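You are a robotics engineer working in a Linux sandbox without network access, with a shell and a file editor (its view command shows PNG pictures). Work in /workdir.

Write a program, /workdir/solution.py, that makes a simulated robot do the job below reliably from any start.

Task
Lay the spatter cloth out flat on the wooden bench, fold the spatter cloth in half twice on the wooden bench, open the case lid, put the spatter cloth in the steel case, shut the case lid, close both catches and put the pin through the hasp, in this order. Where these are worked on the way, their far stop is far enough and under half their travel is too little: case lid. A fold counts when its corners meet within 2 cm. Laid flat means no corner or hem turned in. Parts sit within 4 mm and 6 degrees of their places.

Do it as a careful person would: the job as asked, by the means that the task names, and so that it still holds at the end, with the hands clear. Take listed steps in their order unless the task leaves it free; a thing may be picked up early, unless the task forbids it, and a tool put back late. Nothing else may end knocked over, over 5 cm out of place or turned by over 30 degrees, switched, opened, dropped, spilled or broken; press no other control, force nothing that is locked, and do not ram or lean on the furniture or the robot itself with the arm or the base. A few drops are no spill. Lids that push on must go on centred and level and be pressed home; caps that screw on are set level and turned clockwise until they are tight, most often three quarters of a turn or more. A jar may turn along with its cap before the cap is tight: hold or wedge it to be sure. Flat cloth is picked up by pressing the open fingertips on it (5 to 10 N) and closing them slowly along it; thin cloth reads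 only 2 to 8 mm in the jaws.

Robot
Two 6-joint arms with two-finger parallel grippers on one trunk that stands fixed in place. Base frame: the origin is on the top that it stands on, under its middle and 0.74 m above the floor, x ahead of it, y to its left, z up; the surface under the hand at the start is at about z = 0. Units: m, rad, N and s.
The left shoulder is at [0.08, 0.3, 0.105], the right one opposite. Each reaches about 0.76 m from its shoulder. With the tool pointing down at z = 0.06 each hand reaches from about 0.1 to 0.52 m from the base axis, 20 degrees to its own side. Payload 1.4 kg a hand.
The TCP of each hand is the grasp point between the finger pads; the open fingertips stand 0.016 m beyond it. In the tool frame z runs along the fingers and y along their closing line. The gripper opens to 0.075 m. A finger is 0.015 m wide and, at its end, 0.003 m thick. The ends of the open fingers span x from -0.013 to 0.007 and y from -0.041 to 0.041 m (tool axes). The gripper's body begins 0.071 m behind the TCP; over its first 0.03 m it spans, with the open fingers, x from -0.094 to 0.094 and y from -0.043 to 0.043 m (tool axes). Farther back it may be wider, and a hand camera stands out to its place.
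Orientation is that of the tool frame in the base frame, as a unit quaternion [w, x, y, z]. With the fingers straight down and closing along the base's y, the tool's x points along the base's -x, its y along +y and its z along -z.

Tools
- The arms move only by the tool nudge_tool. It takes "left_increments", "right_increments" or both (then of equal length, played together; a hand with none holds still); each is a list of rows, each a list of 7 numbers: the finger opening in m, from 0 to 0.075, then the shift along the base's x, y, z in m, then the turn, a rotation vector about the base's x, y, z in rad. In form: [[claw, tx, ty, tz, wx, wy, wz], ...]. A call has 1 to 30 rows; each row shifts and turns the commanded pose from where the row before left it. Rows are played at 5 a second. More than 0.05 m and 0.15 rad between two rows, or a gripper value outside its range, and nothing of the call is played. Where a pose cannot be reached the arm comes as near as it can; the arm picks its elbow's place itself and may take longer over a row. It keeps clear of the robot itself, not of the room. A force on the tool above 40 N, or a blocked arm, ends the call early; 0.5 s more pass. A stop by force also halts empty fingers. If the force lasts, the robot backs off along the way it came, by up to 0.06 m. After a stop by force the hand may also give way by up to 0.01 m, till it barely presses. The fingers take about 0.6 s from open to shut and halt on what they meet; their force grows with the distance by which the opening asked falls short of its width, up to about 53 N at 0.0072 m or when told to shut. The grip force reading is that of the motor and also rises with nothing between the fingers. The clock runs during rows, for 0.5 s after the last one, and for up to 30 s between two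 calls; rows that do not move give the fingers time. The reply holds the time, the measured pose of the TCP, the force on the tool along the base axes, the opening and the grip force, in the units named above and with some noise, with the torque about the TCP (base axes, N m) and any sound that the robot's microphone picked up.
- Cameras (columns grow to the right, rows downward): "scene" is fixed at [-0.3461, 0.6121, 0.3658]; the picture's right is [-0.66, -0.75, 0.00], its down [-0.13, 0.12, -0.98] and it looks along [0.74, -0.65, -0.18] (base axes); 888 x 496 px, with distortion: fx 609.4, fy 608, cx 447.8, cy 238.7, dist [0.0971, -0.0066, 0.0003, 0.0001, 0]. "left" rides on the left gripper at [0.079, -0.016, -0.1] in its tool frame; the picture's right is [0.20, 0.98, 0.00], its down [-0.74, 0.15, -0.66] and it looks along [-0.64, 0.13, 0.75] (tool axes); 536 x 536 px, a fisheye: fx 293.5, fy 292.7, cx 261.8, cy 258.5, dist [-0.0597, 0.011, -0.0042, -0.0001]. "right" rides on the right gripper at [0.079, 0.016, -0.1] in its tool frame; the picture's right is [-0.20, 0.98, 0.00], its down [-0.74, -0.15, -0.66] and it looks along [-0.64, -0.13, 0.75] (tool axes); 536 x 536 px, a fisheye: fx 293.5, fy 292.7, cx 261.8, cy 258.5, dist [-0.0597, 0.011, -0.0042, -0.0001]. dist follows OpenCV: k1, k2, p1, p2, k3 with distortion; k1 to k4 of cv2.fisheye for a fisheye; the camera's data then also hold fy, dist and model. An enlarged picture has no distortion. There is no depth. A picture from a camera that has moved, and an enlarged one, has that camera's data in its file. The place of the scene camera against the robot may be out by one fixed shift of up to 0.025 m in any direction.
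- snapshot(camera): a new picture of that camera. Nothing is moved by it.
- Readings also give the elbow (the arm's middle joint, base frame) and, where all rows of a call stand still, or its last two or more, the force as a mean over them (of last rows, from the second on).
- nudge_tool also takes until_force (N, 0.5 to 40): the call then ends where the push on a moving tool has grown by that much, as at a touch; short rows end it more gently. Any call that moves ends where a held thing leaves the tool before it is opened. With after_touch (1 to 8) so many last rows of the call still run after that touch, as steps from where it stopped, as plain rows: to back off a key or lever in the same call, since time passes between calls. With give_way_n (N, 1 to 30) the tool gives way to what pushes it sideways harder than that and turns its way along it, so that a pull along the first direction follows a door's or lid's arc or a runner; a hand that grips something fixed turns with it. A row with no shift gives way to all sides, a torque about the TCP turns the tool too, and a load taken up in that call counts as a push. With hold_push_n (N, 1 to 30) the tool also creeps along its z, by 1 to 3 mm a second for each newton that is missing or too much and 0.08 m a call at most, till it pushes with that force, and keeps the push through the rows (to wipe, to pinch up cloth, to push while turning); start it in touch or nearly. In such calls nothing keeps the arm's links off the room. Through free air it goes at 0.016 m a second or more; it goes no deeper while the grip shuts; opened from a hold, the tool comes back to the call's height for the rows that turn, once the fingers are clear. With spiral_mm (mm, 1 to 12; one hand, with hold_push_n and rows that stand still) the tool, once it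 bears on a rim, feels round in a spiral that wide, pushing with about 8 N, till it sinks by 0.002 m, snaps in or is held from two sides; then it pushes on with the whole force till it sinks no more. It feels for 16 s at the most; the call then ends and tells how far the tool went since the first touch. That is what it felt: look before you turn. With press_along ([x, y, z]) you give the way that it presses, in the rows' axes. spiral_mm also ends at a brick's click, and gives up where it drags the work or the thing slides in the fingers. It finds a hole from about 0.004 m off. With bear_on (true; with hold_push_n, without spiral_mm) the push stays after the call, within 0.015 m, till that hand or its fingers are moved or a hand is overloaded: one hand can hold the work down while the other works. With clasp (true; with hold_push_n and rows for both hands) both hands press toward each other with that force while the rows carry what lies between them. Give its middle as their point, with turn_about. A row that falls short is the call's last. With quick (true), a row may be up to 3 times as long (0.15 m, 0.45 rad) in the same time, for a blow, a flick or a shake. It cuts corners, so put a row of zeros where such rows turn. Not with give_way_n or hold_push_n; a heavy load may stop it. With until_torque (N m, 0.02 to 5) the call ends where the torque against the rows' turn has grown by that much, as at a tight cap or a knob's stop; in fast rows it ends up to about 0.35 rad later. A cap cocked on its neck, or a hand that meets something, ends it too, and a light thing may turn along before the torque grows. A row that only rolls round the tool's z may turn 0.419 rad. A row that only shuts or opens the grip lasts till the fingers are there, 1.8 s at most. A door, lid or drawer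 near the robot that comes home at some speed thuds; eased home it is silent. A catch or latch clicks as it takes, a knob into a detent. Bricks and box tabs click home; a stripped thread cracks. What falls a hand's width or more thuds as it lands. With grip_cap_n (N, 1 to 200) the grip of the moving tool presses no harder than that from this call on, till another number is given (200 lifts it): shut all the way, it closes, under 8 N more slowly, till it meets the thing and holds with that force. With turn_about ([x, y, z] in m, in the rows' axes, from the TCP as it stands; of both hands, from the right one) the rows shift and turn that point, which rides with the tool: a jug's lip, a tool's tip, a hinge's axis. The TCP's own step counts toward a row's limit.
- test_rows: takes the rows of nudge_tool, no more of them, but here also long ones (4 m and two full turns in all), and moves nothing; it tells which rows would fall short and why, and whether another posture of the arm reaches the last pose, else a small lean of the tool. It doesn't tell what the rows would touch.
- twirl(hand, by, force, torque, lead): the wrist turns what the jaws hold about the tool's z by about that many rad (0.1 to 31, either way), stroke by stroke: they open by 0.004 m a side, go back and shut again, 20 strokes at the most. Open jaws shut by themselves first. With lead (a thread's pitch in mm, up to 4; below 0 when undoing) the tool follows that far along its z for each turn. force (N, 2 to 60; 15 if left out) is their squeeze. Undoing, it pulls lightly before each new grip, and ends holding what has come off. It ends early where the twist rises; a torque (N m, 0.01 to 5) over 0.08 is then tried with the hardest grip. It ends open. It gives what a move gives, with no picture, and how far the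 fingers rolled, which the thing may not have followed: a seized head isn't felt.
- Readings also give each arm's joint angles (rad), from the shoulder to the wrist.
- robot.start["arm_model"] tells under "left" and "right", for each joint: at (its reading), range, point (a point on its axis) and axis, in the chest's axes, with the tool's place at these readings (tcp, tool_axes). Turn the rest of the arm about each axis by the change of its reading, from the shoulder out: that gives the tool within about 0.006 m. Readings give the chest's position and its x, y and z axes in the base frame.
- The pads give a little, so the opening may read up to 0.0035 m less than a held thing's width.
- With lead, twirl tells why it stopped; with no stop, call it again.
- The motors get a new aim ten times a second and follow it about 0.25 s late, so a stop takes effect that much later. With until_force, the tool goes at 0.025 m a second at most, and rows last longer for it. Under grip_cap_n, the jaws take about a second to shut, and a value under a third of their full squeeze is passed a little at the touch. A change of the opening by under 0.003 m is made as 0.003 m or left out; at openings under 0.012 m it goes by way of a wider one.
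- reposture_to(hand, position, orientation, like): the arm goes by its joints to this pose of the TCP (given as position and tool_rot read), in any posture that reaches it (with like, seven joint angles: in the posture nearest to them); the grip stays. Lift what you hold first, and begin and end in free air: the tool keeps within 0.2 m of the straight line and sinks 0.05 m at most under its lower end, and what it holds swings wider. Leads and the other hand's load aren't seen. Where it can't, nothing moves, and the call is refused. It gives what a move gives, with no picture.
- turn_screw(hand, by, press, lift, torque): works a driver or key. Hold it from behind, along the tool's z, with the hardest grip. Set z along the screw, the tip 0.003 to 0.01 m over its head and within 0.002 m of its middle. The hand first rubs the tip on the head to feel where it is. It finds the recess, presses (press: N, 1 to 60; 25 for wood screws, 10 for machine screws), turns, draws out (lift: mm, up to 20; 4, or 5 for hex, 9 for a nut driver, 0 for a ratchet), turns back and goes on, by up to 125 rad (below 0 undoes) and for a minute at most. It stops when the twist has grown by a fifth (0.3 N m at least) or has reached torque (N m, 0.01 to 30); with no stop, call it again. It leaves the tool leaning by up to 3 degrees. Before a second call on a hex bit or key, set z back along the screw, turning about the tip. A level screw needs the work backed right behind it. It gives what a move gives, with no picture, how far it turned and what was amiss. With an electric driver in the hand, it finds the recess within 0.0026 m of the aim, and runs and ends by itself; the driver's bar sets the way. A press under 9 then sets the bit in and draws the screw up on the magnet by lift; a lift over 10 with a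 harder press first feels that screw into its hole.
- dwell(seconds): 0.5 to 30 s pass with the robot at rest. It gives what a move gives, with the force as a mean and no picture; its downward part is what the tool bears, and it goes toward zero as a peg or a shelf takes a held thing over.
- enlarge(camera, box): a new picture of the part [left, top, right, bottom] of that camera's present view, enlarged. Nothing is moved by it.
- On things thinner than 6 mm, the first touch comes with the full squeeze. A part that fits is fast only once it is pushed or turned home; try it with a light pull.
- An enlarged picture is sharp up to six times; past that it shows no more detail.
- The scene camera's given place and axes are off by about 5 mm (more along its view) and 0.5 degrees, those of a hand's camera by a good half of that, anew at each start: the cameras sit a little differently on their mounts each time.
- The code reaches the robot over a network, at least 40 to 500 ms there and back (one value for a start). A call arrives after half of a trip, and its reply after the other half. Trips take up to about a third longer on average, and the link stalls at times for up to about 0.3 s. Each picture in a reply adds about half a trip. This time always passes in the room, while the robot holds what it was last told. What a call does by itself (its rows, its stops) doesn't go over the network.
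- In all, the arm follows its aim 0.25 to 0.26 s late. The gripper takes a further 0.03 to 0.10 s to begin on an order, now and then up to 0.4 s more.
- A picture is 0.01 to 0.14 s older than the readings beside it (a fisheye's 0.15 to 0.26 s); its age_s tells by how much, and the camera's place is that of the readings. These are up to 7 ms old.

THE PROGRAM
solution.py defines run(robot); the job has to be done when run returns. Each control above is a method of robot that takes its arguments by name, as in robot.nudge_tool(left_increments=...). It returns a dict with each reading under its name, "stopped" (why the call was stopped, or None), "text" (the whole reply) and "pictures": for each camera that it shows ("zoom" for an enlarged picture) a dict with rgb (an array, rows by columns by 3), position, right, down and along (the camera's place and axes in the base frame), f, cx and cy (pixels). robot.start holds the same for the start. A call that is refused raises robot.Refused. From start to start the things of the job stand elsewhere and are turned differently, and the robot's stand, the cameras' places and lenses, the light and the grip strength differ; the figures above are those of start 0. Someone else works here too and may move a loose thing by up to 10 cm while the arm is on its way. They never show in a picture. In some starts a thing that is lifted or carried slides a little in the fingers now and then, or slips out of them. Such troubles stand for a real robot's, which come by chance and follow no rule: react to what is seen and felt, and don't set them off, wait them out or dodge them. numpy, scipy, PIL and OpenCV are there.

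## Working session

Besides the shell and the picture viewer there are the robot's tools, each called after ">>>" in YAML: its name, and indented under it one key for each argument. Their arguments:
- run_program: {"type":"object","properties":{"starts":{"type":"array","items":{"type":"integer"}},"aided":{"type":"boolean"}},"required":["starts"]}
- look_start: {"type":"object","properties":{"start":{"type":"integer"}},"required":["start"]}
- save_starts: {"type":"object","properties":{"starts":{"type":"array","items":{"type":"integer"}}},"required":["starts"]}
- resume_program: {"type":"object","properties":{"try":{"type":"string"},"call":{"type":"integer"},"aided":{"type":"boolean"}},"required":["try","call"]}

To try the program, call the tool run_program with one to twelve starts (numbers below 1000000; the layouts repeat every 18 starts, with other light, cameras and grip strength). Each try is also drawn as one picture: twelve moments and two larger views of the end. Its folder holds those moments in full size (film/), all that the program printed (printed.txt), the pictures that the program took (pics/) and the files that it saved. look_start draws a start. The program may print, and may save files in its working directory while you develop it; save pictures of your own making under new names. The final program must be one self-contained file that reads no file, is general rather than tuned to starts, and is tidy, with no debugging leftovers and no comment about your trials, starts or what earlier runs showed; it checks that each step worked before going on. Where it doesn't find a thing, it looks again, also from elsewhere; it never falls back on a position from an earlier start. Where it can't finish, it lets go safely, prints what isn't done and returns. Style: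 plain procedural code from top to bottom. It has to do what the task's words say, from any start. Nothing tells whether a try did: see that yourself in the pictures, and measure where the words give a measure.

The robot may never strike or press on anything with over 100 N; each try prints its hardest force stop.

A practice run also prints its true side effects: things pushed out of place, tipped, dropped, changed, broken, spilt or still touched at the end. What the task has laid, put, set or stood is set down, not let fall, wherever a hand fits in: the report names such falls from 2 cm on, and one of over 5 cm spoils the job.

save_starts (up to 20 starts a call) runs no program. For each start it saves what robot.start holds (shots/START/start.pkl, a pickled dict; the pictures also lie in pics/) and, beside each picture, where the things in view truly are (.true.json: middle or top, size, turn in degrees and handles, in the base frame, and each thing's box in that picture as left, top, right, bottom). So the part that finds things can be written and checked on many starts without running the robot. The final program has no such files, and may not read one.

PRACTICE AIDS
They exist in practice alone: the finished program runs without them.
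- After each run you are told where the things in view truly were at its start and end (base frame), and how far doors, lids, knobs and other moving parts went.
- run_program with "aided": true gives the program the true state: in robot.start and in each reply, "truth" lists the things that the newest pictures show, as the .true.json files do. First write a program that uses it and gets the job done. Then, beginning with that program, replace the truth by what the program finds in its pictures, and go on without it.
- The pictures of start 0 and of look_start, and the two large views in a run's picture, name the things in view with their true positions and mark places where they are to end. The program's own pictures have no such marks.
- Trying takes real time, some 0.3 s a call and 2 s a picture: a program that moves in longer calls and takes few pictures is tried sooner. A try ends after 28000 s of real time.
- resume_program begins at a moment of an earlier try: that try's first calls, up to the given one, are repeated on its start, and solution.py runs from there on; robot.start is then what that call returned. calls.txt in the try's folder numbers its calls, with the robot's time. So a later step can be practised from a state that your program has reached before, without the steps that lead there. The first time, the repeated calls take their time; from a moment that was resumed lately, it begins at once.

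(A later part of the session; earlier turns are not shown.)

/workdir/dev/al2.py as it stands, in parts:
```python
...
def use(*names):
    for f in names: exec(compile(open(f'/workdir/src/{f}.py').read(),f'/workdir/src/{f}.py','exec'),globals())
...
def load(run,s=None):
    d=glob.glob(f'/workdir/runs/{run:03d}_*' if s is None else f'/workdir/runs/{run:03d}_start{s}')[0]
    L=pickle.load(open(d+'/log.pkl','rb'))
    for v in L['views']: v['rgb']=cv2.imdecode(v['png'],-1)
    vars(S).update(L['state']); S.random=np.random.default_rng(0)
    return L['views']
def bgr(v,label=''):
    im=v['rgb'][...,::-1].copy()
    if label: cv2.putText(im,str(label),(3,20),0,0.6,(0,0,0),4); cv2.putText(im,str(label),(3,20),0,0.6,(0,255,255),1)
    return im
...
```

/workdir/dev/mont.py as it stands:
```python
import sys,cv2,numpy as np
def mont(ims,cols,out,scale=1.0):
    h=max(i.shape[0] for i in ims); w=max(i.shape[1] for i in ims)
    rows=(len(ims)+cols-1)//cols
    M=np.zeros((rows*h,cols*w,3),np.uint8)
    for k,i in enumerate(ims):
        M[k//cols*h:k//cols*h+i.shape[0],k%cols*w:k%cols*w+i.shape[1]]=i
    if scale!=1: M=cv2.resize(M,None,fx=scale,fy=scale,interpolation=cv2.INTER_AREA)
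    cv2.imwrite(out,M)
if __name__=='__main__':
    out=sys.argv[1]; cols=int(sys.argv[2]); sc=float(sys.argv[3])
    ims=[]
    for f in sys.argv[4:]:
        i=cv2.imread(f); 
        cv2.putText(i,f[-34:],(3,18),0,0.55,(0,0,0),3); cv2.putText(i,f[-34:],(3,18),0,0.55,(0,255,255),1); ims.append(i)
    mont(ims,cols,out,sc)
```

```bash
cd /workdir; cat src/e_see.py src/f_flat.py
```

```text
# ---------------------------------------------------------------- seeing the cloth

CLOTH = 0.30  # its side
CELL = 0.001
MAP_X, MAP_Y = np.arange(-0.40, 0.25, CELL), np.arange(-0.70, 0.0, CELL)  # in the case's frame


def tints(view):
    """How much redder than green, and how much greener than blue, each pixel is; and the same for the wood."""
    rgb = np.log(cv2.GaussianBlur(view["rgb"].astype(np.float32), (0, 0), 0.8) + 3)
    red, yellow = rgb[..., 0] - rgb[..., 1], rgb[..., 1] - rgb[..., 2]
    wood = (red > 0.08) & (red < 0.33) & (yellow > 0.2) & (yellow < 0.55)
    usual = (np.median(red[wood]), np.median(yellow[wood])) if wood.sum() > 3000 else (0.2, 0.35)
    return red - usual[0], yellow - usual[1]


def orangeness(view):
    """About 1 on the cloth and 0 on the wood."""
    red, yellow = tints(view)
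    return np.where(red > yellow + 0.4, 0, (red - 0.4 * yellow) / 0.21)


def unhidden(view):
    """The pixels that are inside the lens's circle and not behind the fingers or an arm."""
    mask = np.zeros(view["rgb"].shape[:2], np.uint8)
    cv2.circle(mask, (int(view["cx"]), int(view["cy"])), 272, 1, -1)
    mask[:3] = mask[:, :3] = mask[:, -3:] = mask[355:] = 0
    p, R = true_tool(view["hand"], view["q"], S.errors[view["hand"]])
    finger = np.array([[0.009, -0.002, 0.019], [0.009, 0.006, 0.019], [0.009, 0.03, -0.054], [0.009, 0.03, -0.07],
                       [-0.05, -0.002, -0.06], [-0.013, -0.002, 0.016]]) + [0, view["grip"] / 2, 0]
    for side in (1, -1):
        cv2.fillPoly(mask, [project(view, p + (finger * [1, side, 1]) @ R.T).round().astype(np.int32)], 0)
    small = rays(view, np.mgrid[0:mask.shape[0]:4, 0:mask.shape[1]:4][::-1].transpose(1, 2, 0) + 1.5)
    hidden = behind_arms(view["eye"], small.reshape(-1, 3), *view["arms"]).reshape(small.shape[:2])
    return mask * ~cv2.resize(hidden.astype(np.uint8), mask.shape[::-1], interpolation=cv2.INTER_NEAREST).astype(bool)


def map_points(z=0.001):
    return in_room(MAP_X[:, None], MAP_Y, z)


def from_map(pixels, z=0.001):
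    return in_room(MAP_X[0] + CELL * pixels[..., 1], MAP_Y[0] + CELL * pixels[..., 0], z)


def cloth_map(views, z=0.001):
    """The bench cells that the cloth covers in every view that shows them."""
    points = map_points(z)
    seen = [sample(view, unhidden(view), points) > 0.99 for view in views]
    orange = np.min([np.where(s, sample(view, orangeness(view), points), 9) for view, s in zip(views, seen)], 0)
    seen = np.any(seen, 0)
    mask = cv2.morphologyEx((seen & (orange > 0.5)).astype(np.uint8), cv2.MORPH_CLOSE, np.ones((5, 5)))
    parts = blobs(mask, 3000)
    return cv2.drawContours(0 * mask, [outline(parts[0])], -1, 1, -1) if parts else None


def corners_of(mask):
    """The sharp, square corners of an outline, each with its two straight edges and how far these run."""
    line = from_map(outline(mask).astype(float))
    run = np.r_[0, np.cumsum(size(np.diff(line[::5], axis=0)))]
    line = np.stack([np.interp(np.arange(0, run[-1], CELL), np.interp(np.arange(len(line)) / 5, np.arange(len(run)), run), c)
                     for c in line.T], -1)
    ahead, behind = unit(np.roll(line, -18, 0) - line), unit(np.roll(line, 18, 0) - line)
    sharp = np.where(np.cross(ahead, behind)[:, 2] > 0, (ahead * behind).sum(1), -1)
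    found = []
    for k in np.nonzero((sharp > -0.55) & (sharp >= np.max([np.roll(sharp, s) for s in range(-14, 15)], 0)))[0]:
        edges = []
        for way in (1, -1):
            side = line[(k + way * np.arange(4, 330)) % len(line)]
            for count in (22, 30, 45, 70, 100, 130, 160, 190, 210, 230, 250, 270, 290):
                middle = side[:count].mean(0)
                along = np.linalg.svd(side[:count] - middle, full_matrices=False)[2][0]
                bow = size(np.cross(side[:count] - middle, along)).max()
                if count > 22 and bow > 0.0015 + 0.015 * count * CELL:
                    break
                if count <= 45:
                    edge = dict(middle=middle, along=along * np.sign(along @ (middle - line[k])), bow=bow)
                edge["run"] = (count + 4) * CELL
            edges.append(edge)
        a, b = edges
        skew = np.arcsin(np.clip(a["along"] @ b["along"], -1, 1))
        if abs(skew) < 0.6:
            gone = np.linalg.lstsq(np.c_[a["along"], -b["along"]], b["middle"] - a["middle"], rcond=None)[0][0]
            point = a["middle"] + gone * a["along"]
            doubt = abs(skew) / 0.2 + size(line - point).min() / 0.004 + (a["bow"] + b["bow"]) / 0.004
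            found.append(dict(point=point, edges=edges, inward=unit(a["along"] + b["along"]), doubt=doubt))
    return found


def roughness(view, points):
    """How strongly the cloth's shading breaks at a grid of points 1 mm apart: hems and creases stand out."""
    shade = np.log(sample(view, view["rgb"].sum(-1, dtype=np.float32), points) + 10)
    return abs(cv2.GaussianBlur(shade, (0, 0), 1.2) - cv2.GaussianBlur(shade, (0, 0), 3))


def corners_in(view):
    """The corners that one view shows clear of anything that hides the cloth, with how rough each is."""
    mask, found = cloth_map([view]), []
    for corner in [] if mask is None else corners_of(mask):
        a, b = (edge["along"] for edge in corner["edges"])
        steps = np.arange(-0.006, 0.06, CELL)
        patch = corner["point"] + steps[:, None, None] * a + steps[:, None] * b
        seen = sample(view, unhidden(view), patch) > 0.99
        if seen[:25, :25].all():
            inner = roughness(view, patch[10:, 10:])[3:-10, 3:-10][seen[13:-10, 13:-10]]
            found.append(dict(corner, rough=np.percentile(inner, 97)))
    return found


def sure_corners(views):
    """The corners on which views from different sides agree, and which so lie on the bench; the surest first."""
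    sightings = sorted((c for view in views for c in corners_in(view)), key=lambda c: c["doubt"])
    sure = []
    while sightings:
        first = sightings[0]
        alike = [size(c["point"] - first["point"]) < 0.01 and c["inward"] @ first["inward"] > 0.9 for c in sightings]
        group = [c for c, same in zip(sightings, alike) if same]
        sightings = [c for c, same in zip(sightings, alike) if not same]
        if len(group) > 1:
            points, rough = np.array([c["point"] for c in group]), min(c["rough"] for c in group)
            doubt = np.mean([c["doubt"] for c in group]) + size(points.std(0)) / 0.003 + min(rough / 0.06, 1.5)
            sure.append(dict(first, point=points.mean(0), rough=rough, doubt=doubt))
    return sorted(sure, key=lambda c: c["doubt"])


def survey(middle):
    """Views of the cloth, sought first about `middle`, that show all its rim twice; and its outline."""
    views, spots = [], square(middle, 0.36)
    for _ in range(5):
        views.append(look_over("right", spots, views))
        mask = cloth_map(views)
        if mask is None:
            spots = square(middle, 0.5, 7)
            continue
        rim = outline(cv2.dilate(mask, np.ones((15, 15))))
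        spots = from_map(rim[::len(rim) // 36])
        if (np.sum([shows("right", view["q"], spots)[0] for view in views], 0) >= 2).all():
            break
    if mask is None:
        raise Failed("the cloth was not found")
    return views, mask


def rim_of(mask):
    return from_map(outline(mask).astype(float))


def middle_of(mask):
    return from_map(np.argwhere(mask).mean(0)[::-1], 0)


def corner_near(view, point, inward, reach=0.03):
    """The square corner that a view shows about a point, as (place, inward), or None."""
    steps, fits = np.arange(-reach, reach + 0.02, CELL), []
    orange, clear = np.clip(orangeness(view), 0, 1), unhidden(view)
    for angle in np.arange(-0.3, 0.31, 0.05):
        a, b = level(heading(inward) + angle - np.pi / 4), level(heading(inward) + angle + np.pi / 4)
        patch = point + steps[:, None, None] * a + steps[:, None] * b
        seen = (sample(view, clear, patch) > 0.99) & (size(patch - point - 0.01 * inward) < reach + 0.008)
        votes = (2 * sample(view, orange, patch) - 1) * seen
        within = votes[::-1, ::-1].cumsum(0).cumsum(1)[::-1, ::-1]
        i, j = np.unravel_index(np.argmax(within), within.shape)
        wrong = np.maximum(votes, 0).sum() - within[i, j]
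        edges = min(seen[max(i - 3, 0), j:j + 25].sum(), seen[i:i + 25, max(j - 3, 0)].sum())
        if min(i, j) > 2 and edges > 8 and within[i, j] > 120 and wrong < 0.15 * within[i, j]:
            fits.append((wrong, patch[i, j] - CELL / 2 * (a + b), unit(a + b)))
    note("corner_near", *((min(f[0] for f in fits), min(fits, key=lambda fit: fit[0])[1] - point) if fits else ()))  # dev
    return min(fits, key=lambda fit: fit[0])[1:] if fits else None


def turn_between(before, after):
    """By how much an outline has turned counterclockwise since an earlier one."""
    angles, reaches = np.radians(np.arange(0, 360, 5)), []
    for mask in (before, after):
        rim = rim_of(mask) - middle_of(mask)
        reaches.append([(size(rim) * (abs(wrap(heading(rim) - angle)) < 0.07)).max() for angle in angles])
    steps = np.arange(-4, 28)
    return angles[1] * steps[np.argmax([np.corrcoef(np.roll(reaches[0], k), reaches[1])[0, 1] for k in steps])]


# ---------------------------------------------------------------- sliding the cloth on the bench

LANE = -0.333  # the middle line of the free bench, in the case's frame


def out_from_robot(x):
    """The case frame's x for a place so far ahead of the robot."""
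    return x - S.case[0]


def away():
    return level(S.case[2])


def plan_stroke(hand, start, end, shun=(0, 0, 0), other=False):
    """How the shut fingertips best slide from start to end, the hand leaning away from the direction `shun`.

    Returns the cost, the joint readings above the start, and those along the way."""
    share = np.array([0, 0, 0.33, 0.67, 1, 1])
    points = start + share[:, None] * (end - start) + np.array([HOVER, 0, 0, 0, 0, HOVER])[:, None] * UP
    best = np.zeros(5)
    for spread in (1, 0.4, 0.15):
        tries = best + np.linspace(0, spread, 150)[:, None] ** 0.5 * S.random.normal(size=(150, 5)) * [0.5, 0.3, 0.35, 0.2, 1.2]
        lean, swing = (tries[:, [k]] + tries[:, [k + 1]] * (share - 0.5) for k in (0, 2))
        R = hand_axes(heading(points - arm_base(hand)), lean) @ turn(0, swing) @ turn(2, tries[:, 4:])
        q = joints_at(hand, points, R)
        cost = 2 + 2 * R[..., 2, 2] - 0.7 * R[..., 2] @ shun + 0.25 * (R[..., 0] @ unit(end - start)) ** 2
        cost = cost.mean(1) + strain(hand, q, 0, other=other).max(1) + 0.01 * tries[:, 4] ** 2
        best, path = tries[np.argmin(cost)], q[np.argmin(cost)]
    return SimpleNamespace(hand=hand, cost=cost.min(), above=path[0], whole=path, path=path[1:-1], start=start, end=end)


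def set_on(stroke, push, from_outside=0.0):
    """Press the shut fingertips on the start of a stroke, coming in low from `from_outside` ahead of it."""
    hand, ahead = stroke.hand, from_outside * unit(stroke.end - stroke.start)
    R = true_tool(hand, stroke.above, S.errors[hand])[1]
    hover(hand, stroke.start + ahead, R, 0)
    if from_outside:
        go(hand, stroke.start + ahead + 0.014 * UP)
        settle({hand: stroke.start + ahead + 0.012 * UP}, 0.003)
    bear_down({hand: stroke.start}, push)


def slide(strokes, push):
    return follow({s.hand: through(s.path, 6) for s in strokes}, 0.012, hold_push_n=push, press_along=[0, 0, -1])


def lift_off(hands):
    ease(hands, 0.03)
    shift(hands, 0.04 * UP)


def drag(moves, from_outside=0.0):
    """Press the cloth and slide it with the hands that can. moves: for each hand, start, end and the way to lean from."""
    strokes, other = {}, False
    for hand in ("left", "right", "left") if len(moves) > 1 else moves:
        strokes[hand] = plan_stroke(hand, *moves[hand], other=other)
        other = strokes[hand].whole
    note("drag", *(x for s in strokes.values() for x in (s.hand, s.cost, in_case(s.start), in_case(s.end))))  # dev
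    if max(stroke.cost for stroke in strokes.values()) < 3:
        if "left" not in moves:
            park("left")
        for hand in sorted(moves, reverse=True):
            set_on(strokes[hand], 6, from_outside)
            look(hand)  # dev
        slide(strokes.values(), 6)
        lift_off(list(moves))
    elif len(moves) > 1:
        for hand, move in moves.items():
            park(OTHER[hand])
            drag({hand: move}, from_outside)


def turn_cloth(middle, to, angle, push=5):
    """Press the open fingertips on the middle of the cloth, and turn it as they slide it to another place."""
    share = np.linspace(0, 1, 25)
    points = middle + share[:, None] * (to - middle)
    R = hand_axes(heading(middle - arm_base("right")) + np.linspace(-0.8, 0.8, 9)[:, None] + (share - 0.5) * angle)
    paths = joints_at("right", points, R)
    costs = strain("right", paths, OPEN).max(1) + 0.01 * abs(paths[..., 5]).max(1)
    note("turn", angle, costs.min())  # dev
    if not costs.min() < 3:
        return drag({"right": (middle, to)})
    hover("right", middle + 0.02 * UP, R[np.argmin(costs), 0], OPEN)
    bear_down({"right": middle + 0.003 * UP}, push)
    follow({"right": paths[np.argmin(costs)]}, 0.012, hold_push_n=push, press_along=[0, 0, -1])
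    lift_off(["right"])


# ---------------------------------------------------------------- taking a hem and laying it down

INSET = 0.018  # from a corner to the grip, along the hem
BITE, GAP = 0.038, 0.012  # from the hem to the finger on the cloth, and to the finger on the bench
TUCK = 0.027  # how much of the cloth a pinch takes into the jaws
HANG = CLOTH - TUCK


def into_cloth(corners):
    """The way into the cloth from the hem between a left and a right corner."""
    return np.cross(UP, unit(corners["right"] - corners["left"]))


def grips_on(corners, hands, depth):
    """The places so deep in the cloth at which these hands hold the hem between two corners."""
    along, way = unit(corners["right"] - corners["left"]), into_cloth(corners)
    if len(hands) == 1:
        return {hands[0]: (corners["left"] + corners["right"]) * [0.5, 0.5, 0] + depth * way}
    return {hand: corners[hand] * [1, 1, 0] + SIDE[hand] * INSET * along + depth * way for hand in hands}


def corners_again(corners, hands):
    """Look at two corners from just above them. Returns the places of those that are still about there."""
    views, seen = {hand: look(hand) for hand in hands}, {}
    for end, corner in corners.items():
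        found = corner_near(views.get(end, views[hands[0]]), corner, level(heading(into_cloth(corners)) - SIDE[end] * np.pi / 4))
        if found is not None:
            seen[end] = found[0]
    return seen


def near_edge(hand):
    """The case frame's x from which on a hand can pinch a corner at its side of the lane."""
    for x in out_from_robot(np.arange(0.15, 0.26, 0.01)):
        point = in_room(x + (BITE - GAP) / 2, LANE + SIDE[hand] * (CLOTH / 2 - INSET))
        if stance(hand, point, S.case[2], BITE + GAP, other=False)[1] < 0.15:
            break
    return x


def push_back(corners, by):
    """Slide corners away from the robot, pressing behind the part that is to be pinched."""
    starts = {hand: corner * [1, 1, 0] + 0.062 * away() + 0.03 * SIDE[hand] * np.cross(away(), UP) for hand, corner in corners.items()}
    drag({hand: (start, start + by * away()) for hand, start in starts.items()})


def take_hem(corners, hands, to_heading, tilt=0.0, sure=True):
    """Pinch the hem between two corners, ready to carry it with the cloth toward a heading. True if it is held."""
    depth, way = (BITE - GAP) / 2, into_cloth(corners)
    points = grips_on(corners, hands, depth)
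    axes, cost = stances(points, heading(way), BITE + GAP, tilt)
    note("take_hem", cost, size(corners["right"] - corners["left"]), [np.arccos(-R[2, 2]) for R in axes.values()])  # dev
    if cost > 4:
        return False
    for hand in sorted(hands, reverse=True):
        hover(hand, points[hand], axes[hand], BITE + GAP)
    seen = corners_again(corners, hands)
    if sure and not seen:
        return False
    corners = {**corners, **seen}
    if not pinch(grips_on(corners, hands, depth)):
        let_go(hands)
        return False
    turn_held(hands, to_heading - heading(into_cloth(corners)))
    return True


def hang(places):
    """Lift the held hem to these places. True if it is still held."""
    places = {hand: place + (HANG + 0.03) * UP for hand, place in places.items()}
    carry({hand: [(tip_pose(hand)[0] + place) / 2 + 0.04 * UP, place] for hand, place in places.items()}, step=0.025)
    scene()  # dev
    return all(map(holds, places))


def draw(places, way, path, **options):
    """Take the hands through steps (ahead, height) from their places on the bench, and settle them at the last."""
    routes = {hand: [place + ahead * way + z * UP for ahead, z in path] for hand, place in places.items()}
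    carry(routes, **options)
    settle({hand: route[-1] for hand, route in routes.items()}, 0.002)


def lay_sheet(far):
    """Hang the cloth by its held hem and lay it toward the robot, its far hem at the case frame's x = `far`."""
    if hang(abreast(far, LANE, 0, min(size(between_hands()), 0.26) - 0.01)):
        places = abreast(far, LANE, 0, stretch(0.26) - 0.005)
        draw(places, -away(), [(-0.02, HANG + 0.01)])
        draw(places, -away(), [(-0.01, HANG - 0.016), (0.03, HANG - 0.04), (0.13, HANG - 0.11), (0.21, 0.072), (HANG, RELEASE)])
        look("left"); look("right")  # dev
    let_go(SIDE)


def lay_away():
    """Hang the cloth by its held hem and lay it down away from the robot, so that its other hem lies nearest."""
    start = out_from_robot(0.27)
    if hang(abreast(start, LANE, 0, min(size(between_hands()), 0.26) - 0.01)):
        places = abreast(start, LANE, 0, stretch(0.26) - 0.005)
        draw(places, away(), [(-0.008, HANG + 0.015)])
        draw(places, away(), [(0.007, HANG - 0.014), (0.045, 0.235), (0.12, 0.18), (0.17, 0.115), (0.13, 0.07), (0.09, 0.03)])
    let_go(SIDE)


# ---------------------------------------------------------------- laying the cloth flat

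def near_ends(corners, mask):
    """The cloth's near left and near right corner; where none is seen, the rim's outermost point there."""
    rim, options = rim_of(mask), {}
    for hand, side in SIDE.items():
        inward = level(S.case[2] - side * np.pi / 4)
        outermost = dict(point=rim[np.argmin(rim @ inward)], inward=inward, doubt=4.5, rough=1, seen=False)
        options[hand] = [dict(end, cost=end["doubt"] + (end["point"] - outermost["point"]) @ inward / 0.03 - 2 * end["inward"] @ inward)
                         for end in [outermost] + [dict(corner, seen=True) for corner in corners] if end["inward"] @ inward > 0.35]
    pairs = [(left, right) for left in options["left"] for right in options["right"]]
    return dict(zip(SIDE, min(pairs, key=lambda pair: pair[0]["cost"] + pair[1]["cost"] + 9 * (
        pair[0]["inward"] @ pair[1]["inward"] < -0.7) + 20 * (size(pair[0]["point"] - pair[1]["point"]) < 0.09))))


def hems_between(corners, mask):
    """How doubtful it is that a whole hem lies straight between two corners, and these; the surest first."""
    hems, rim = [], rim_of(mask)
    for pair in itertools.permutations(corners, 2):
        ends = {hand: corner["point"] for hand, corner in zip(SIDE, pair)}
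        way = into_cloth(ends)
        askew = [wrap(heading(corner["inward"]) - heading(way) + side * np.pi / 4) for corner, side in zip(pair, (1, -1))]
        short, bulge = CLOTH - size(ends["right"] - ends["left"]), -((rim - ends["left"]) @ way).min()
        hems.append((pair[0]["doubt"] + pair[1]["doubt"] + abs(np.array(askew)).sum() / 0.3 + max(short / 0.03, -short / 0.008)
                     + bulge / 0.015, ends))
    return sorted(hems, key=lambda hem: hem[0])


def pull_out(ends, near):
    """Draw the two near corners toward the robot and apart."""
    moves = {}
    for hand, end in ends.items():
        start = end["point"] * [1, 1, 0] + (0.014 if end["seen"] and end["rough"] > 0.05 else 0.021) * end["inward"]
        x = in_case(start)[0]
        x = min(x, np.clip(x - 0.035, near[hand], near["right"] + 0.035))
        moves[hand] = start, in_room(x, LANE + SIDE[hand] * 0.131), end["inward"]
    drag(moves, 0.03)


def flat_corners(mask):
    """The four corners, from the near left one counterclockwise, if the outline is that of the whole cloth."""
    middle = middle_of(mask)
    corners = [corner["point"] for corner in corners_of(mask) if corner["doubt"] < 2.5]
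    corners = np.array(sorted(corners, key=lambda corner: (heading(corner - middle) - S.case[2] - np.pi / 2) % (2 * np.pi)))
    sides = size(corners - np.roll(corners, 1, 0)) if len(corners) == 4 else np.zeros(1)
    note("flat?", mask.sum() * CELL ** 2 / CLOTH ** 2, [c["doubt"] for c in corners_of(mask)], sides)  # dev
    return corners if abs(sides - CLOTH).max() < 0.016 and mask.sum() * CELL ** 2 > 0.97 * CLOTH ** 2 else None


def lay_flat():
    """Turn two corners toward the robot, draw them out, hang the cloth by them and lay it down, till it lies flat."""
    near, heap = near_edge(), in_room(out_from_robot(0.315), LANE)
    far = min(S.far - 0.015, near + CLOTH, out_from_robot(0.45 + 0.2 * max(S.case[1] - 0.095, 0)))
    to_turn, before, pulls, misses, laid = None, None, 0, 0, False
    for _ in range(16):
        park("left")
        views, mask = survey(in_room(far - CLOTH / 2, LANE))
        state("flat")  # dev
        sheet, corners = flat_corners(mask), sure_corners(views)
        if sheet is not None:
            return sheet
        ends = near_ends(corners, mask)
        points = {hand: end["point"] for hand, end in ends.items()}
        span = size(points["left"] - points["right"])
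        note("ends", span, *(x for e in ends.values() for x in (truth_of(e["point"]), e["doubt"], e["rough"])))  # dev
        if before is not None:
            to_turn, before = to_turn - turn_between(before, mask), None
        elif to_turn is None:
            spread = mask.sum() * CELL ** 2 > 0.45 * CLOTH ** 2
            aim = S.case[2] + np.pi / 4 - (heading(corners[0]["inward"]) if corners else 0)
            to_turn = 0 if spread else 1.7 + wrap(aim - 1.7, np.pi / 2)
        if to_turn > 0.6:
            turn_cloth(middle_of(mask), heap, min(1.15 * to_turn, 2.3))
            before = mask
        elif laid:
            push_back(points, 0.07)
            laid = False
        elif pulls < 2 and (span < 0.27 or max(end["rough"] for end in ends.values()) > 0.07):
            pull_out(ends, near)
            pulls += 1
        elif in_case(points["right"])[0] < near - 0.012 and not misses:
            push_back({"right": points["right"]}, near + 0.01 - in_case(points["right"])[0])
            misses += 1
        elif take_hem(points, list(SIDE), S.case[2], (0, 0.05, -0.03)[misses % 3], False):
            lay_sheet(far)
            to_turn, pulls, misses, laid = None, 0, 0, True
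        else:
            misses += 1
            pulls -= misses % 2 == 0
    raise Failed("the cloth does not lie flat")
```

```bash
cd /workdir; cat src/dev.py src/x12.py dev/mk2.py dev/al2.py dev/v22.py; ls runs | tail -20; ls runs/021_start2 | head -30; cat shots/0/pics/000_scene.true.json 2>/dev/null | head -c 3000
```

```text
import pickle, time, traceback
LOG = []; TXT = []; D = SimpleNamespace(calls=0, t0=time.time(), truth={}, start=None)
def fmt(x):
    if isinstance(x, (np.ndarray, list, tuple)):
        try: return str(np.round(np.array(x, float), 4).tolist()).replace(' ', '')
        except Exception: return str(x)
    return f'{x:.4g}' if isinstance(x, (float, np.floating)) else str(x)
def note(*a):
    TXT.append(f'[{D.calls} t={S.reply["clock"]:.0f} w={time.time()-D.t0:.0f}] ' + ' '.join(map(fmt, a)))
def keep_view(view):
    v = dict(view); v['png'] = cv2.imencode('.png', v.pop('rgb'))[1]; v['call'] = D.calls; v['truth'] = dict(D.truth); v['case'] = S.case
    v['where'] = [f.name for f in traceback.extract_stack()[-5:-2]]; v['errors'] = S.errors[view['hand']] if view.get('hand') in SIDE else None
    LOG.append(v)
    t = D.truth.get('spatter cloth')
    note('  view', len(LOG) - 1, view.get('hand'), '/'.join(v['where']), *((in_case(t['own_corners']).round(3), t['lies_open'], t['top_z']) if t else ()))
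class Proxy:
    def __init__(self, robot):
        self.r = robot; self.start = robot.start
        D.truth = {t['name']: t for t in robot.start.get('truth', [])[::-1]}
    def __getattr__(self, name):
        if name == 'Refused': return self.r.Refused
        def call(**kw):
            r = getattr(self.r, name)(**kw); D.calls += 1
            if r.get('truth'): D.truth.update({t['name']: t for t in r['truth'][::-1]})
            if 'left_position' in r:
                S.reply = r
                where = '/'.join(f.name for f in traceback.extract_stack()[-6:-1] if f.name not in ('play', 'follow', 'run', 'main', '<module>'))
                extra = [l for l in r['text'].split('\n') if l and not l.startswith(('left', 'right', 'chest', 'clock'))]
                for h in SIDE:
                    if h + '_increments' in kw or kw.get('hand') == h or name == 'dwell':
                        note('   ', where, h[0], len(kw.get(h + '_increments', [])), 'tip', in_case(tip_pose(h)[0]), 'F', r[h + '_force'], 'w', r[h + '_grip_width'], r[h + '_grip_force'], r['stopped'] or '', *extra)
            return r
        return call
def dump():
    pickle.dump(dict(views=LOG, state={k: v for k, v in vars(S).items() if k not in ('robot', 'reply', 'random')}, start=D.start), open('log.pkl', 'wb'))
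    open('log.txt', 'w').write('\n'.join(TXT) + '\n')
def scene(tag=''):
    v = dict(S.robot.snapshot(camera='scene')['pictures']['scene']); keep_view(v)
def known(robot):
    p = robot.start['pictures'].get('scene', {}).get('position')
    for s, c in CAL.items():
        if FORCE == s or (p is not None and np.linalg.norm(p - np.array(c['key'])) < 1e-5):
            D.start = s; S.case = np.array(c['case']); S.errors = {h: np.array(c[h]) for h in SIDE}
            return True
    return False
def run(robot):
    robot = Proxy(robot)
    try: main(robot)
    except Exception:
        TXT.append(traceback.format_exc()); print(traceback.format_exc()[-300:])
    finally: dump()
def true_corners():
    c = np.array(D.truth['spatter cloth']['own_corners']) - [*CS[D.start % 18], 0]
    return in_room(*c.T)
CS=[(.37,.095),(.32,.095),(.32,.095),(.37,.045),(.42,.095),(.32,.095),(.42,.095),(.42,.045),(.32,.145),(.37,.095),(.42,.095),(.32,.095),(.42,.045),(.37,.145),(.32,.095),(.32,.095),(.32,.145),(.32,.195)]
def dev_begin(robot):
    begin(robot)
    if not known(robot): find_case()
    elif FORCE is None:
        shift(SIDE, [-0.08, 0, 0.02])
        for hand in SIDE: park(hand)
def state(tag):
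    T=D.truth['spatter cloth']; c=in_case(true_corners())
    note('STATE',tag,T['lies_open'],T['top_z'],c.round(3),'pairs mm',[round(1000*size(c[i]-c[j])) for i,j in ((0,1),(3,2),(0,3),(1,2),(0,2),(1,3))]); LOG[-1]['tag']=str(tag)
def truth_of(p):
    d=size((true_corners()-p)[:,:2]); return f'c{d.argmin()}:{1000*d.min():.0f}'
def peek(tag,middle):
    park('left'); views,mask=survey(middle); state(tag); box,sides=bundle(mask); note('bundle',sides,mask.sum()/9e4); return mask,box,sides
_survey=survey
def survey(middle):
    if S.reply['clock']>620: raise Failed('time')
    return _survey(middle)
def flip(box):
    C={'left':box[3],'right':box[0]}; way=into_cloth(C)
    for tilt in (.03,.07):
        if take_hem(C,['right'],heading(way),tilt): break
    else: return
    P=(box[3]+box[0])*[.5,.5,0]; L=size(box[1]-box[0]); R0=S.held['right']; n=np.cross(UP,way)
    for path,a in (([(.04,.06),(.09,.115),(.15,.128)],.4),([(.21,.11),(L-.045,.07),(L-.03,.04)],.9),([(L-.027,.017)],.95)):
        S.held['right']=spin(a*n)@R0; draw({'right':P},way,path,step=.015); look('right'); scene()
    fingers(['right'],[.012,.02,.02]); look('right')
    shift(['right'],-.05*tip_pose('right')[1][:,2]+.02*UP,.015)
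def main(robot):
    dev_begin(robot)
    sheet=lay_flat()
    if not fold_once(sheet): return
    mask,box,sides=peek('fold1',in_room(out_from_robot(.345),LANE))
    if D.start==99: flip(box)
    elif D.start not in (4,7,10,12):
        way=level(S.case[2]+np.pi/2)
        for tilt in (.03,.07):
            if take_hem({'left':box[1],'right':box[2]},['right'],heading(way),tilt): break
        else: return
        fold_over(['right'],in_room(out_from_robot(.33),LANE-.075),way,CLOTH/2)
    else:
        to=in_room(out_from_robot(.38),LANE+.05); left=np.pi/2
        for _ in range(3):
            turn_cloth(middle_of(mask),to,left*1.1); mask,box,sides=peek('strip',to)
            long=box[1]-box[0] if sides[0]>sides[1] else box[3]-box[0]
            left=wrap(S.case[2]-heading(long)-.6,np.pi)+.6
            if abs(left)<.3: break
        for tilt in (.03,.07):
            if take_hem({'left':box[0],'right':box[1]},list(SIDE),S.case[2],tilt): break
        else: return
        fold_over(list(SIDE),in_room(out_from_robot(.28),LANE+.05),away(),CLOTH/2)
    peek('fold2',in_room(out_from_robot(.345),LANE))
import sys,pickle,os,numpy as np
cal=pickle.load(open('/workdir/dev/cal2.pkl','rb')) if os.path.exists('/workdir/dev/cal2.pkl') else {}
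import glob
parts=sorted(glob.glob('/workdir/src/[a-z]_*.py'))
src=''.join(open(f).read() for f in parts if not f.endswith('z_main.py'))+open('/workdir/src/dev.py').read()+open(f'/workdir/src/{sys.argv[1]}.py').read()
src+=f"\nCAL={cal!r}\nFORCE={int(sys.argv[2]) if len(sys.argv)>2 else None}\n"
open('/workdir/solution.py','w').write(src)
import sys,glob,json,os,pickle,time
sys.path.insert(0,'/workdir/dev')
from mont import mont
def use(*names):
    for f in names: exec(compile(open(f'/workdir/src/{f}.py').read(),f'/workdir/src/{f}.py','exec'),globals())
use('a_geom')
np.set_printoptions(suppress=True,precision=4,linewidth=170)
def oldshots(d):
    out=[]; last=None
    for e in pickle.load(open(d+'/log.pkl','rb')):
        if 'left_position' in e: last=e
        if 'rgb' in e and e['cam'] in SIDE:
            c=dict(e['pictures'][e['cam']]); c.update(rgb=e['rgb'],hand=e['cam'],q=read_joints(last,e['cam']),grip=last[e['cam']+'_grip_width'],tag=e['tag'],truth=e.get('truth')); out.append(c)
    return out
def startpkl(s): return pickle.load(open(f'/workdir/shots/{s}/start.pkl','rb'))
CS=[(.37,.095),(.32,.095),(.32,.095),(.37,.045),(.42,.095),(.32,.095),(.42,.095),(.42,.045),(.32,.145),(.37,.095),(.42,.095),(.32,.095),(.42,.045),(.37,.145),(.32,.095),(.32,.095),(.32,.145),(.32,.195)]
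def load(run,s=None):
    d=glob.glob(f'/workdir/runs/{run:03d}_*' if s is None else f'/workdir/runs/{run:03d}_start{s}')[0]
    L=pickle.load(open(d+'/log.pkl','rb'))
    for v in L['views']: v['rgb']=cv2.imdecode(v['png'],-1)
    vars(S).update(L['state']); S.random=np.random.default_rng(0)
    return L['views']
def bgr(v,label=''):
    im=v['rgb'][...,::-1].copy()
    if label: cv2.putText(im,str(label),(3,20),0,0.6,(0,0,0),4); cv2.putText(im,str(label),(3,20),0,0.6,(0,255,255),1)
    return im
def dots(im,v,P,col=(255,0,255),r=2):
    for u in project(v,np.reshape(P,(-1,3))):
        if np.isfinite(u).all() and abs(u).max()<5000: cv2.circle(im,tuple(u.round().astype(int)),r,col,-1)
    return im
def to_map(P):
    l=in_case(P); return np.stack([(l[...,1]-MAP_Y[0])/CELL,(l[...,0]-MAP_X[0])/CELL],-1)
def topview(v,mask=None,corners=(),label='',s=None,box=(-.26,.16,-.56,-.12)):
    im=sample(v,v['rgb'],map_points())[...,::-1].astype(np.uint8).copy()
    if mask is not None: cv2.drawContours(im,[outline(mask)],-1,(255,255,255),1)
    a=((np.array(box[:2])-MAP_X[0])/CELL).round().astype(int); b=((np.array(box[2:])-MAP_Y[0])/CELL).round().astype(int)
    im=im[a[0]:a[1],b[0]:b[1]][::-1,::-1].copy()
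    px=lambda P:tuple((np.array([b[1]-1,a[1]-1])-to_map(P)).round().astype(int))
    for c in corners:
        for e in c['edges']: cv2.line(im,px(c['point']),px(c['point']+e['along']*e['run']),(0,255,0),1)
        cv2.putText(im,f"{c['doubt']:.1f}",px(c['point']-c['inward']*0.02),0,0.5,(0,0,0),2)
    t=v['truth'].get('spatter cloth')
    if t and s is not None:
        for k,c in enumerate(np.array(t['own_corners'])-[*CS[s%18],0]):
            p=px(in_room(*c)); cv2.circle(im,p,2,(255,0,0),-1); cv2.putText(im,str(k),p,0,0.5,(255,0,0),2)
        label=f"{label} {t['lies_open']} {t['top_z']}"
    cv2.putText(im,str(label),(5,20),0,0.6,(0,0,0),4); cv2.putText(im,str(label),(5,20),0,0.6,(255,255,255),1)
    return im
exec(open('/workdir/dev/al2.py').read()); use('b_calib','c_move','d_hold','e_see')
# v22 RUN AFTERTAG WHERES N cols starts : raw views after a tag whose last caller is in WHERES
run=int(sys.argv[1]); ims=[]; N=int(sys.argv[4]); cols=int(sys.argv[5]); W=int(1900/cols)
for s in map(int,sys.argv[6:]):
    V=load(run,s); k=0; on=sys.argv[2]=='-'
    for i,v in enumerate(V):
        if on and v['where'][-1] in sys.argv[3].split(',') and k<N and ('hand' in v or os.environ.get('SCENE')):
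            k+=1; im=bgr(v)
            if 'hand' in v: im=im[40:400,80:440]
            else: im=im[48:448,244:644]
            im=cv2.resize(im,(W,W),interpolation=cv2.INTER_CUBIC); cv2.putText(im,f"s{s} {i} {v.get('hand','')[:1]} {v['where'][-1][:6]} {1000*v.get('grip',0):.1f}",(3,20),0,.55,(0,255,255),2); ims.append(im)
        if v.get('tag')==sys.argv[2]: on=True
    ims+=[np.zeros((W,W,3),np.uint8)]*(-len(ims)%cols)
mont(ims,cols,'/workdir/dev/a.png',1.0)
020_start13
020_start17
020_start2
020_start3
020_start4
020_start7
020_start8
020_start9
021_start0
021_start1
021_start10
021_start12
021_start13
021_start17
021_start2
021_start3
021_start4
021_start7
021_start8
021_start9
calls.txt
film
film.png
log.pkl
log.txt
pics
printed.txt
solution.py
{"time_s": 0.0, "things": [{"name": "spatter cloth", "centre": [0.361, -0.178, 0.016], "corners": [[0.254, -0.112, 0.001], [0.239, -0.186, 0.006], [0.461, -0.24, 0.001], [0.44, -0.113, 0.001]], "top_z": 0.048, "own_corners": [[0.397, -0.097, 0.001], [0.461, -0.24, 0.001], [0.394, -0.152, 0.048], [0.254, -0.112, 0.001]], "lies_open": 0.3, "box": [459, 304, 576, 363]}, {"name": "wooden bench", "top": [0.295, 0.2, 0.0], "size": [1.65, 0.79], "yaw": 90.0}, {"name": "case lid", "centre": [0.37, 0.088, 0.054], "handles": [[0.37, 0.03, 0.081]], "moves": "turns", "axis": [-1.0, 0.0, 0.0], "pivot": [0.37, 0.21, 0.05], "now": -0.0, "shut_open": [0.0, 102.0], "box": [282, 308, 495, 373]}, {"name": "steel case", "top": [0.37, 0.095, 0.004], "size": [0.212, 0.212], "yaw": 0.0}, {"name": "locking pin", "centre": [0.114, 0.11, 0.008], "size": [0.015, 0.015, 0.05], "yaw": 70.0, "tilt": 90, "foot_top_z": [0.0, 0.015], "box": [494, 424, 521, 453]}, {"name": "bracket rib", "centre": [0.435, 0.34, 0.041], "size": [0.052, 0.006, 0.062], "yaw":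 -90.0, "tilt": 0, "foot_top_z": [0.01, 0.072], "box": [181, 360, 225, 415]}, {"name": "clamp nut", "centre": [0.345, 0.332, 0.022], "size": [0.036, 0.036, 0.024], "yaw": -90.0, "tilt": 0, "foot_top_z": [0.01, 0.034], "box": [220, 405, 255, 435]}, {"name": "clamp strap", "centre": [0.375, 0.39, 0.025], "size": [0.025, 0.11, 0.01], "yaw": -90.0, "tilt": 0, "foot_top_z": [0.02, 0.03], "box": [149, 403, 207, 454]}, {"name": "clamp nut", "centre": [0.27, 0.332, 0.022], "size": [0.036, 0.036, 0.024], "yaw": -90.0, "tilt": 0, "foot_top_z": [0.01, 0.034], "box": [248, 426, 285, 461]}, {"name": "clamp strap", "centre": [0.375, 0.446, 0.025], "size": [0.025, 0.11, 0.01], "yaw": -90.0, "tilt": 0, "foot_top_z": [0.02, 0.03], "box": [93, 419, 151, 475]}, {"name": "box leaflet", "centre": [0.589, -0.31, 0.133], "size": [0.42, 0.193, 0.265], "yaw": -90.0, "tilt": 0, "foot_top_z": [0.0, 0.265], "box": [383, 172, 574, 322]}, {"name": "heel pin", "centre": [0.26, 0.39, 0.025], "size": [0.027, 0.027, 0.026], "yaw": -90.0, "tilt": 0, "foot_top_z": [0.012, 0.038], "box": [200, 448, 230, 467]}, {"name": "stop pin", "centre": [0.2, 0.334, 0.035], "size": [0.025, 0.025, 0.045], "yaw": -90.0, "tilt": 0, "foot_top_z": [0.012, 0.057], "box": [281, 433, 309, 470]}, {"name": "heel pin", "centre": [0.26, 0.446, 0.025], "size": [0.027, 0.027, 0.026], "yaw": -90.0, "tilt": 0, "foot_top_z": [0.012, 0.038], "box": [138, 469, 172, 491]}, {"name": "tee weld sample", "centre": [0.295, -0.465, 0.022], "size": [0.05, 0.036, 0.024], "yaw": -90.0, "tilt": 0, "foot_top_z": [0.01, 0.034], "box": [624, 295, 654, 313]}, {"name": "steel case", "centre": [0.356, 0.083, 0.025], "size": [0.252, 0.247, 0.05], "yaw": 0.0, "tilt": 0, "foot_top_z": [0.0, 0.05], "box": [282, 327, 494, 407]}]}
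```

```bash
cd /workdir; grep -n -A45 "STATE fold1" runs/021_start2/log.txt | cut -c1-260 | head -70; grep -n "spatter" runs/021_start2/printed.txt | head; python3 - <<'E'
exec(open('/workdir/dev/al2.py').read()); use('b_calib','c_move','d_hold','e_see')
V=load(21,2)
for i,v in enumerate(V):
    if v.get('tag')=='fold1': print(i,v['truth']['spatter cloth'])
E
```

```text
330:[209 t=357 w=704] STATE fold1 0.5 0.02 [[-0.059,-0.195,0.005],[-0.06,-0.198,0.001],[-0.068,-0.483,0.001],[-0.059,-0.479,0.003]] pairs mm [5.0,10.0,284.0,285.0,288.0,281.0]
331-[209 t=357 w=704] bundle [0.3125,0.1575] 0.5068 [[-0.06,-0.179,0.001],[-0.069,-0.492,0.001],[0.088,-0.496,0.001],[0.098,-0.184,0.001]]
332-[209 t=357 w=704] take_hem 0.001285 0.1575 [0.03]
333-[210 t=362 w=709]     take_hem/hover/travel r 14 tip [0.0115,-0.48,0.0625] F [0.8,0.3,0.9] w 0.05 0.1 
334-[211 t=362 w=711]   view 54 right main/take_hem/corners_again [[-0.061,-0.195,0.005],[-0.062,-0.198,0.001],[-0.072,-0.483,0.001],[-0.063,-0.479,0.003]] 0.5 0.02
335-[211 t=362 w=711] corner_near 1.383 [-0.0024,0.0046,0.0]
336-[211 t=362 w=711] corner_near 1.157 [-0.0016,-0.0014,0.0]
337-[212 t=363 w=712]     take_hem/pinch/bear_down r 3 tip [0.0088,-0.4806,0.0136] F [0.1,0.6,0.0] w 0.05 0 
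338-[213 t=364 w=714]     take_hem/pinch/bear_down/settle r 1 tip [0.0087,-0.48,0.0088] F [0.1,0.1,1.0] w 0.05 0.1 
339-[214 t=365 w=716]     take_hem/pinch/bear_down/shift r 1 tip [0.0081,-0.4798,0.002] F [0.3,-0.3,8.5] w 0.05 0.1 
340-[215 t=367 w=722]     take_hem/pinch/bear_down r 5 tip [0.0079,-0.4803,0.002] F [1.3,-1.4,7.3] w 0.05 0 
341-[216 t=367 w=725]   view 55 right main/take_hem/pinch [[-0.061,-0.195,0.005],[-0.062,-0.198,0.001],[-0.072,-0.483,0.001],[-0.063,-0.479,0.003]] 0.5 0.02
342-[217 t=370 w=737]     take_hem/pinch/fingers r 13 tip [0.0065,-0.4723,0.0038] F [0.3,-0.5,1.2] w 0.0065 0.1 stopped in row 11 (right hand): the held thing left the tool; the commanded pose is now the measured one stopped in row 11 (right hand): the held th
343-[218 t=377 w=758]     take_hem/pinch/fingers r 3 tip [0.0069,-0.473,0.0027] F [1.5,0.3,9.0] w 0.0025 32.6 
344-[219 t=378 w=761]     take_hem/pinch/ease/shift r 1 tip [0.0034,-0.4714,0.0132] F [0.1,0.9,-0.8] w 0.0025 31.9 
345-[220 t=378 w=763]   view 56 right main/take_hem/pinch [[-0.052,-0.199,0.009],[-0.054,-0.199,0.001],[-0.064,-0.482,0.035],[-0.026,-0.409,0.037]] 0.45 0.039
346-[220 t=378 w=763] pinched right 0.0025
347-[220 t=378 w=763] carry right room 0.1351 clear 0.0339 jump 0.1269 z [0.64,-0.01,-0.77] y [0.01,1.0,0.0]
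348-[221 t=382 w=773]     fold_over/hang/carry r 13 tip [0.0144,-0.4114,0.3046] F [-0.7,-1.0,-2.0] w 0.0025 32.3 
349-[222 t=382 w=775]   view 57 None main/fold_over/hang [[0.013,-0.425,0.027],[0.045,-0.422,0.005],[-0.05,-0.377,0.279],[-0.049,-0.373,0.261]] 0.1 0.342
350-[222 t=382 w=775] carry right room 0.1387 clear 0.1038 jump 0.01955 z [0.6,-0.01,-0.8] y [0.01,1.0,-0.0]
351-[223 t=383 w=778]     fold_over/draw/carry r 1 tip [0.0106,-0.4138,0.2944] F [0.8,0.6,1.9] w 0.0025 31.7 
352-[224 t=384 w=780]     fold_over/draw/settle r 1 tip [0.008,-0.4157,0.2849] F [0.9,-0.1,0.8] w 0.0025 32 
353-[225 t=385 w=781]     fold_over/draw/settle r 1 tip [0.0087,-0.4161,0.288] F [-0.4,0.7,-1.6] w 0.0025 31.7 
354-[225 t=385 w=782] carry right room 0.1471 clear 0.08614 jump 0.05447 z [0.06,0.08,-0.99] y [0.01,1.0,0.08]
355-[226 t=388 w=792]     fold_over/draw/carry r 14 tip [0.0134,-0.2308,0.1196] F [-0.9,-0.8,0.1] w 0.0025 32.2 
356-[227 t=389 w=795]     fold_over/draw/settle r 1 tip [0.0107,-0.2274,0.1136] F [1.5,0.7,0.9] w 0.0025 32.4 
357-[228 t=389 w=797]   view 58 None run/main/fold_over [[0.004,-0.427,0.001],[0.045,-0.432,0.001],[-0.043,-0.202,0.093],[-0.058,-0.2,0.1]] 0.26 0.141
358-[229 t=389 w=799]   view 59 right main/fold_over/corners_again [[0.004,-0.427,0.001],[0.045,-0.432,0.001],[-0.043,-0.202,0.093],[-0.058,-0.2,0.1]] 0.26 0.141
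359-[229 t=389 w=799] corner_near
360-[229 t=389 w=799] corner_near
361-[229 t=389 w=800] carry right room 0.2453 clear 0.07276 jump 0.02875 z [0.05,0.04,-1.0] y [0.01,1.0,0.04]
362-[230 t=392 w=808]     fold_over/draw/carry r 7 tip [0.0087,-0.3465,0.0716] F [0.7,0.4,0.9] w 0.0025 31.6 
363-[231 t=393 w=810]     fold_over/draw/settle r 1 tip [0.0073,-0.3482,0.0729] F [-1.2,-0.2,-0.4] w 0.0025 32.1 
364-[232 t=394 w=812]     fold_over/draw/settle r 1 tip [0.0101,-0.3478,0.076] F [-0.5,0.4,0.1] w 0.0025 32 
365-[233 t=394 w=814]   view 60 right main/fold_over/corners_again [[0.006,-0.429,0.001],[0.047,-0.431,0.001],[-0.057,-0.347,0.062],[-0.061,-0.338,0.057]] 0.21 0.102
366-[233 t=394 w=814] corner_near
367-[233 t=394 w=814] corner_near 69.53 [0.0206,-0.0202,0.0]
368-[233 t=394 w=814] bottom right [0.1053,-0.4284,0.0] c1:55 [0.0206,-0.0202,0.0]
369-[233 t=394 w=814] carry right room 0.379 clear 0.03039 jump 0.02285 z [0.05,0.04,-1.0] y [0.01,1.0,0.04]
370-[234 t=396 w=822]     fold_over/draw/carry r 7 tip [0.0338,-0.3948,0.0312] F [-0.2,-0.1,0.5] w 0.0025 32.3 
371-[235 t=397 w=824]     fold_over/draw/settle r 1 tip [0.031,-0.3948,0.0241] F [1.4,0.0,1.0] w 0.0025 32.5 
372-[236 t=397 w=826]   view 61 right run/main/fold_over [[-0.001,-0.431,0.001],[0.047,-0.429,0.001],[-0.037,-0.404,0.032],[-0.045,-0.39,0.017]] 0.19 0.071
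373-[237 t=400 w=832]     fold_over/let_go/fingers r 4 tip [0.0293,-0.3957,0.0232] F [-0.5,0.6,0.0] w 0.0596 0.1 
374-[237 t=400 w=832] carry right room 0.3433 clear 0.0317 jump 0.05371 z [0.09,0.04,-1.0] y [0.01,1.0,0.04]
375-[238 t=401 w=837]     fold_over/let_go/carry r 4 tip [0.0257,-0.3956,0.0856] F [0.2,0.3,-1.2] w 0.0596 0.1 
53 {'name': 'spatter cloth', 'centre': [0.331, -0.241, 0.004], 'corners': [[0.252, -0.388, 0.001], [0.398, -0.396, 0.015], [0.409, -0.088, 0.013], [0.261, -0.1, 0.005]], 'top_z': 0.02, 'own_corners': [[0.261, -0.1, 0.005], [0.26, -0.103, 0.001], [0.252, -0.388, 0.001], [0.261, -0.384, 0.003]], 'lies_open': 0.5}
```

>>> resume_program:
  try: "nonexistent"
  call: 1
  aided: true

```text
refused: try: one of 021_start7, 021_start12, 021_start3, 021_start2, 021_start0, 021_start17, 021_start10, 021_start8, 021_start4, 021_start1, 021_start13, 021_start9
```

```bash
cd /workdir; python3 - <<'E'
exec(open('/workdir/dev/al2.py').read()); use('b_calib','c_move','d_hold','e_see')
V=load(21,2)
ims=[]
for i in (52,53,54,55,56,59):
    v=V[i]; im=bgr(v,f"{i} {v['where'][-1]}"); ims.append(cv2.resize(im[:400],(640,478),interpolation=cv2.INTER_CUBIC))
mont(ims,3,'/workdir/dev/a.png',1.0)
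E
```

```text
(no output)
```

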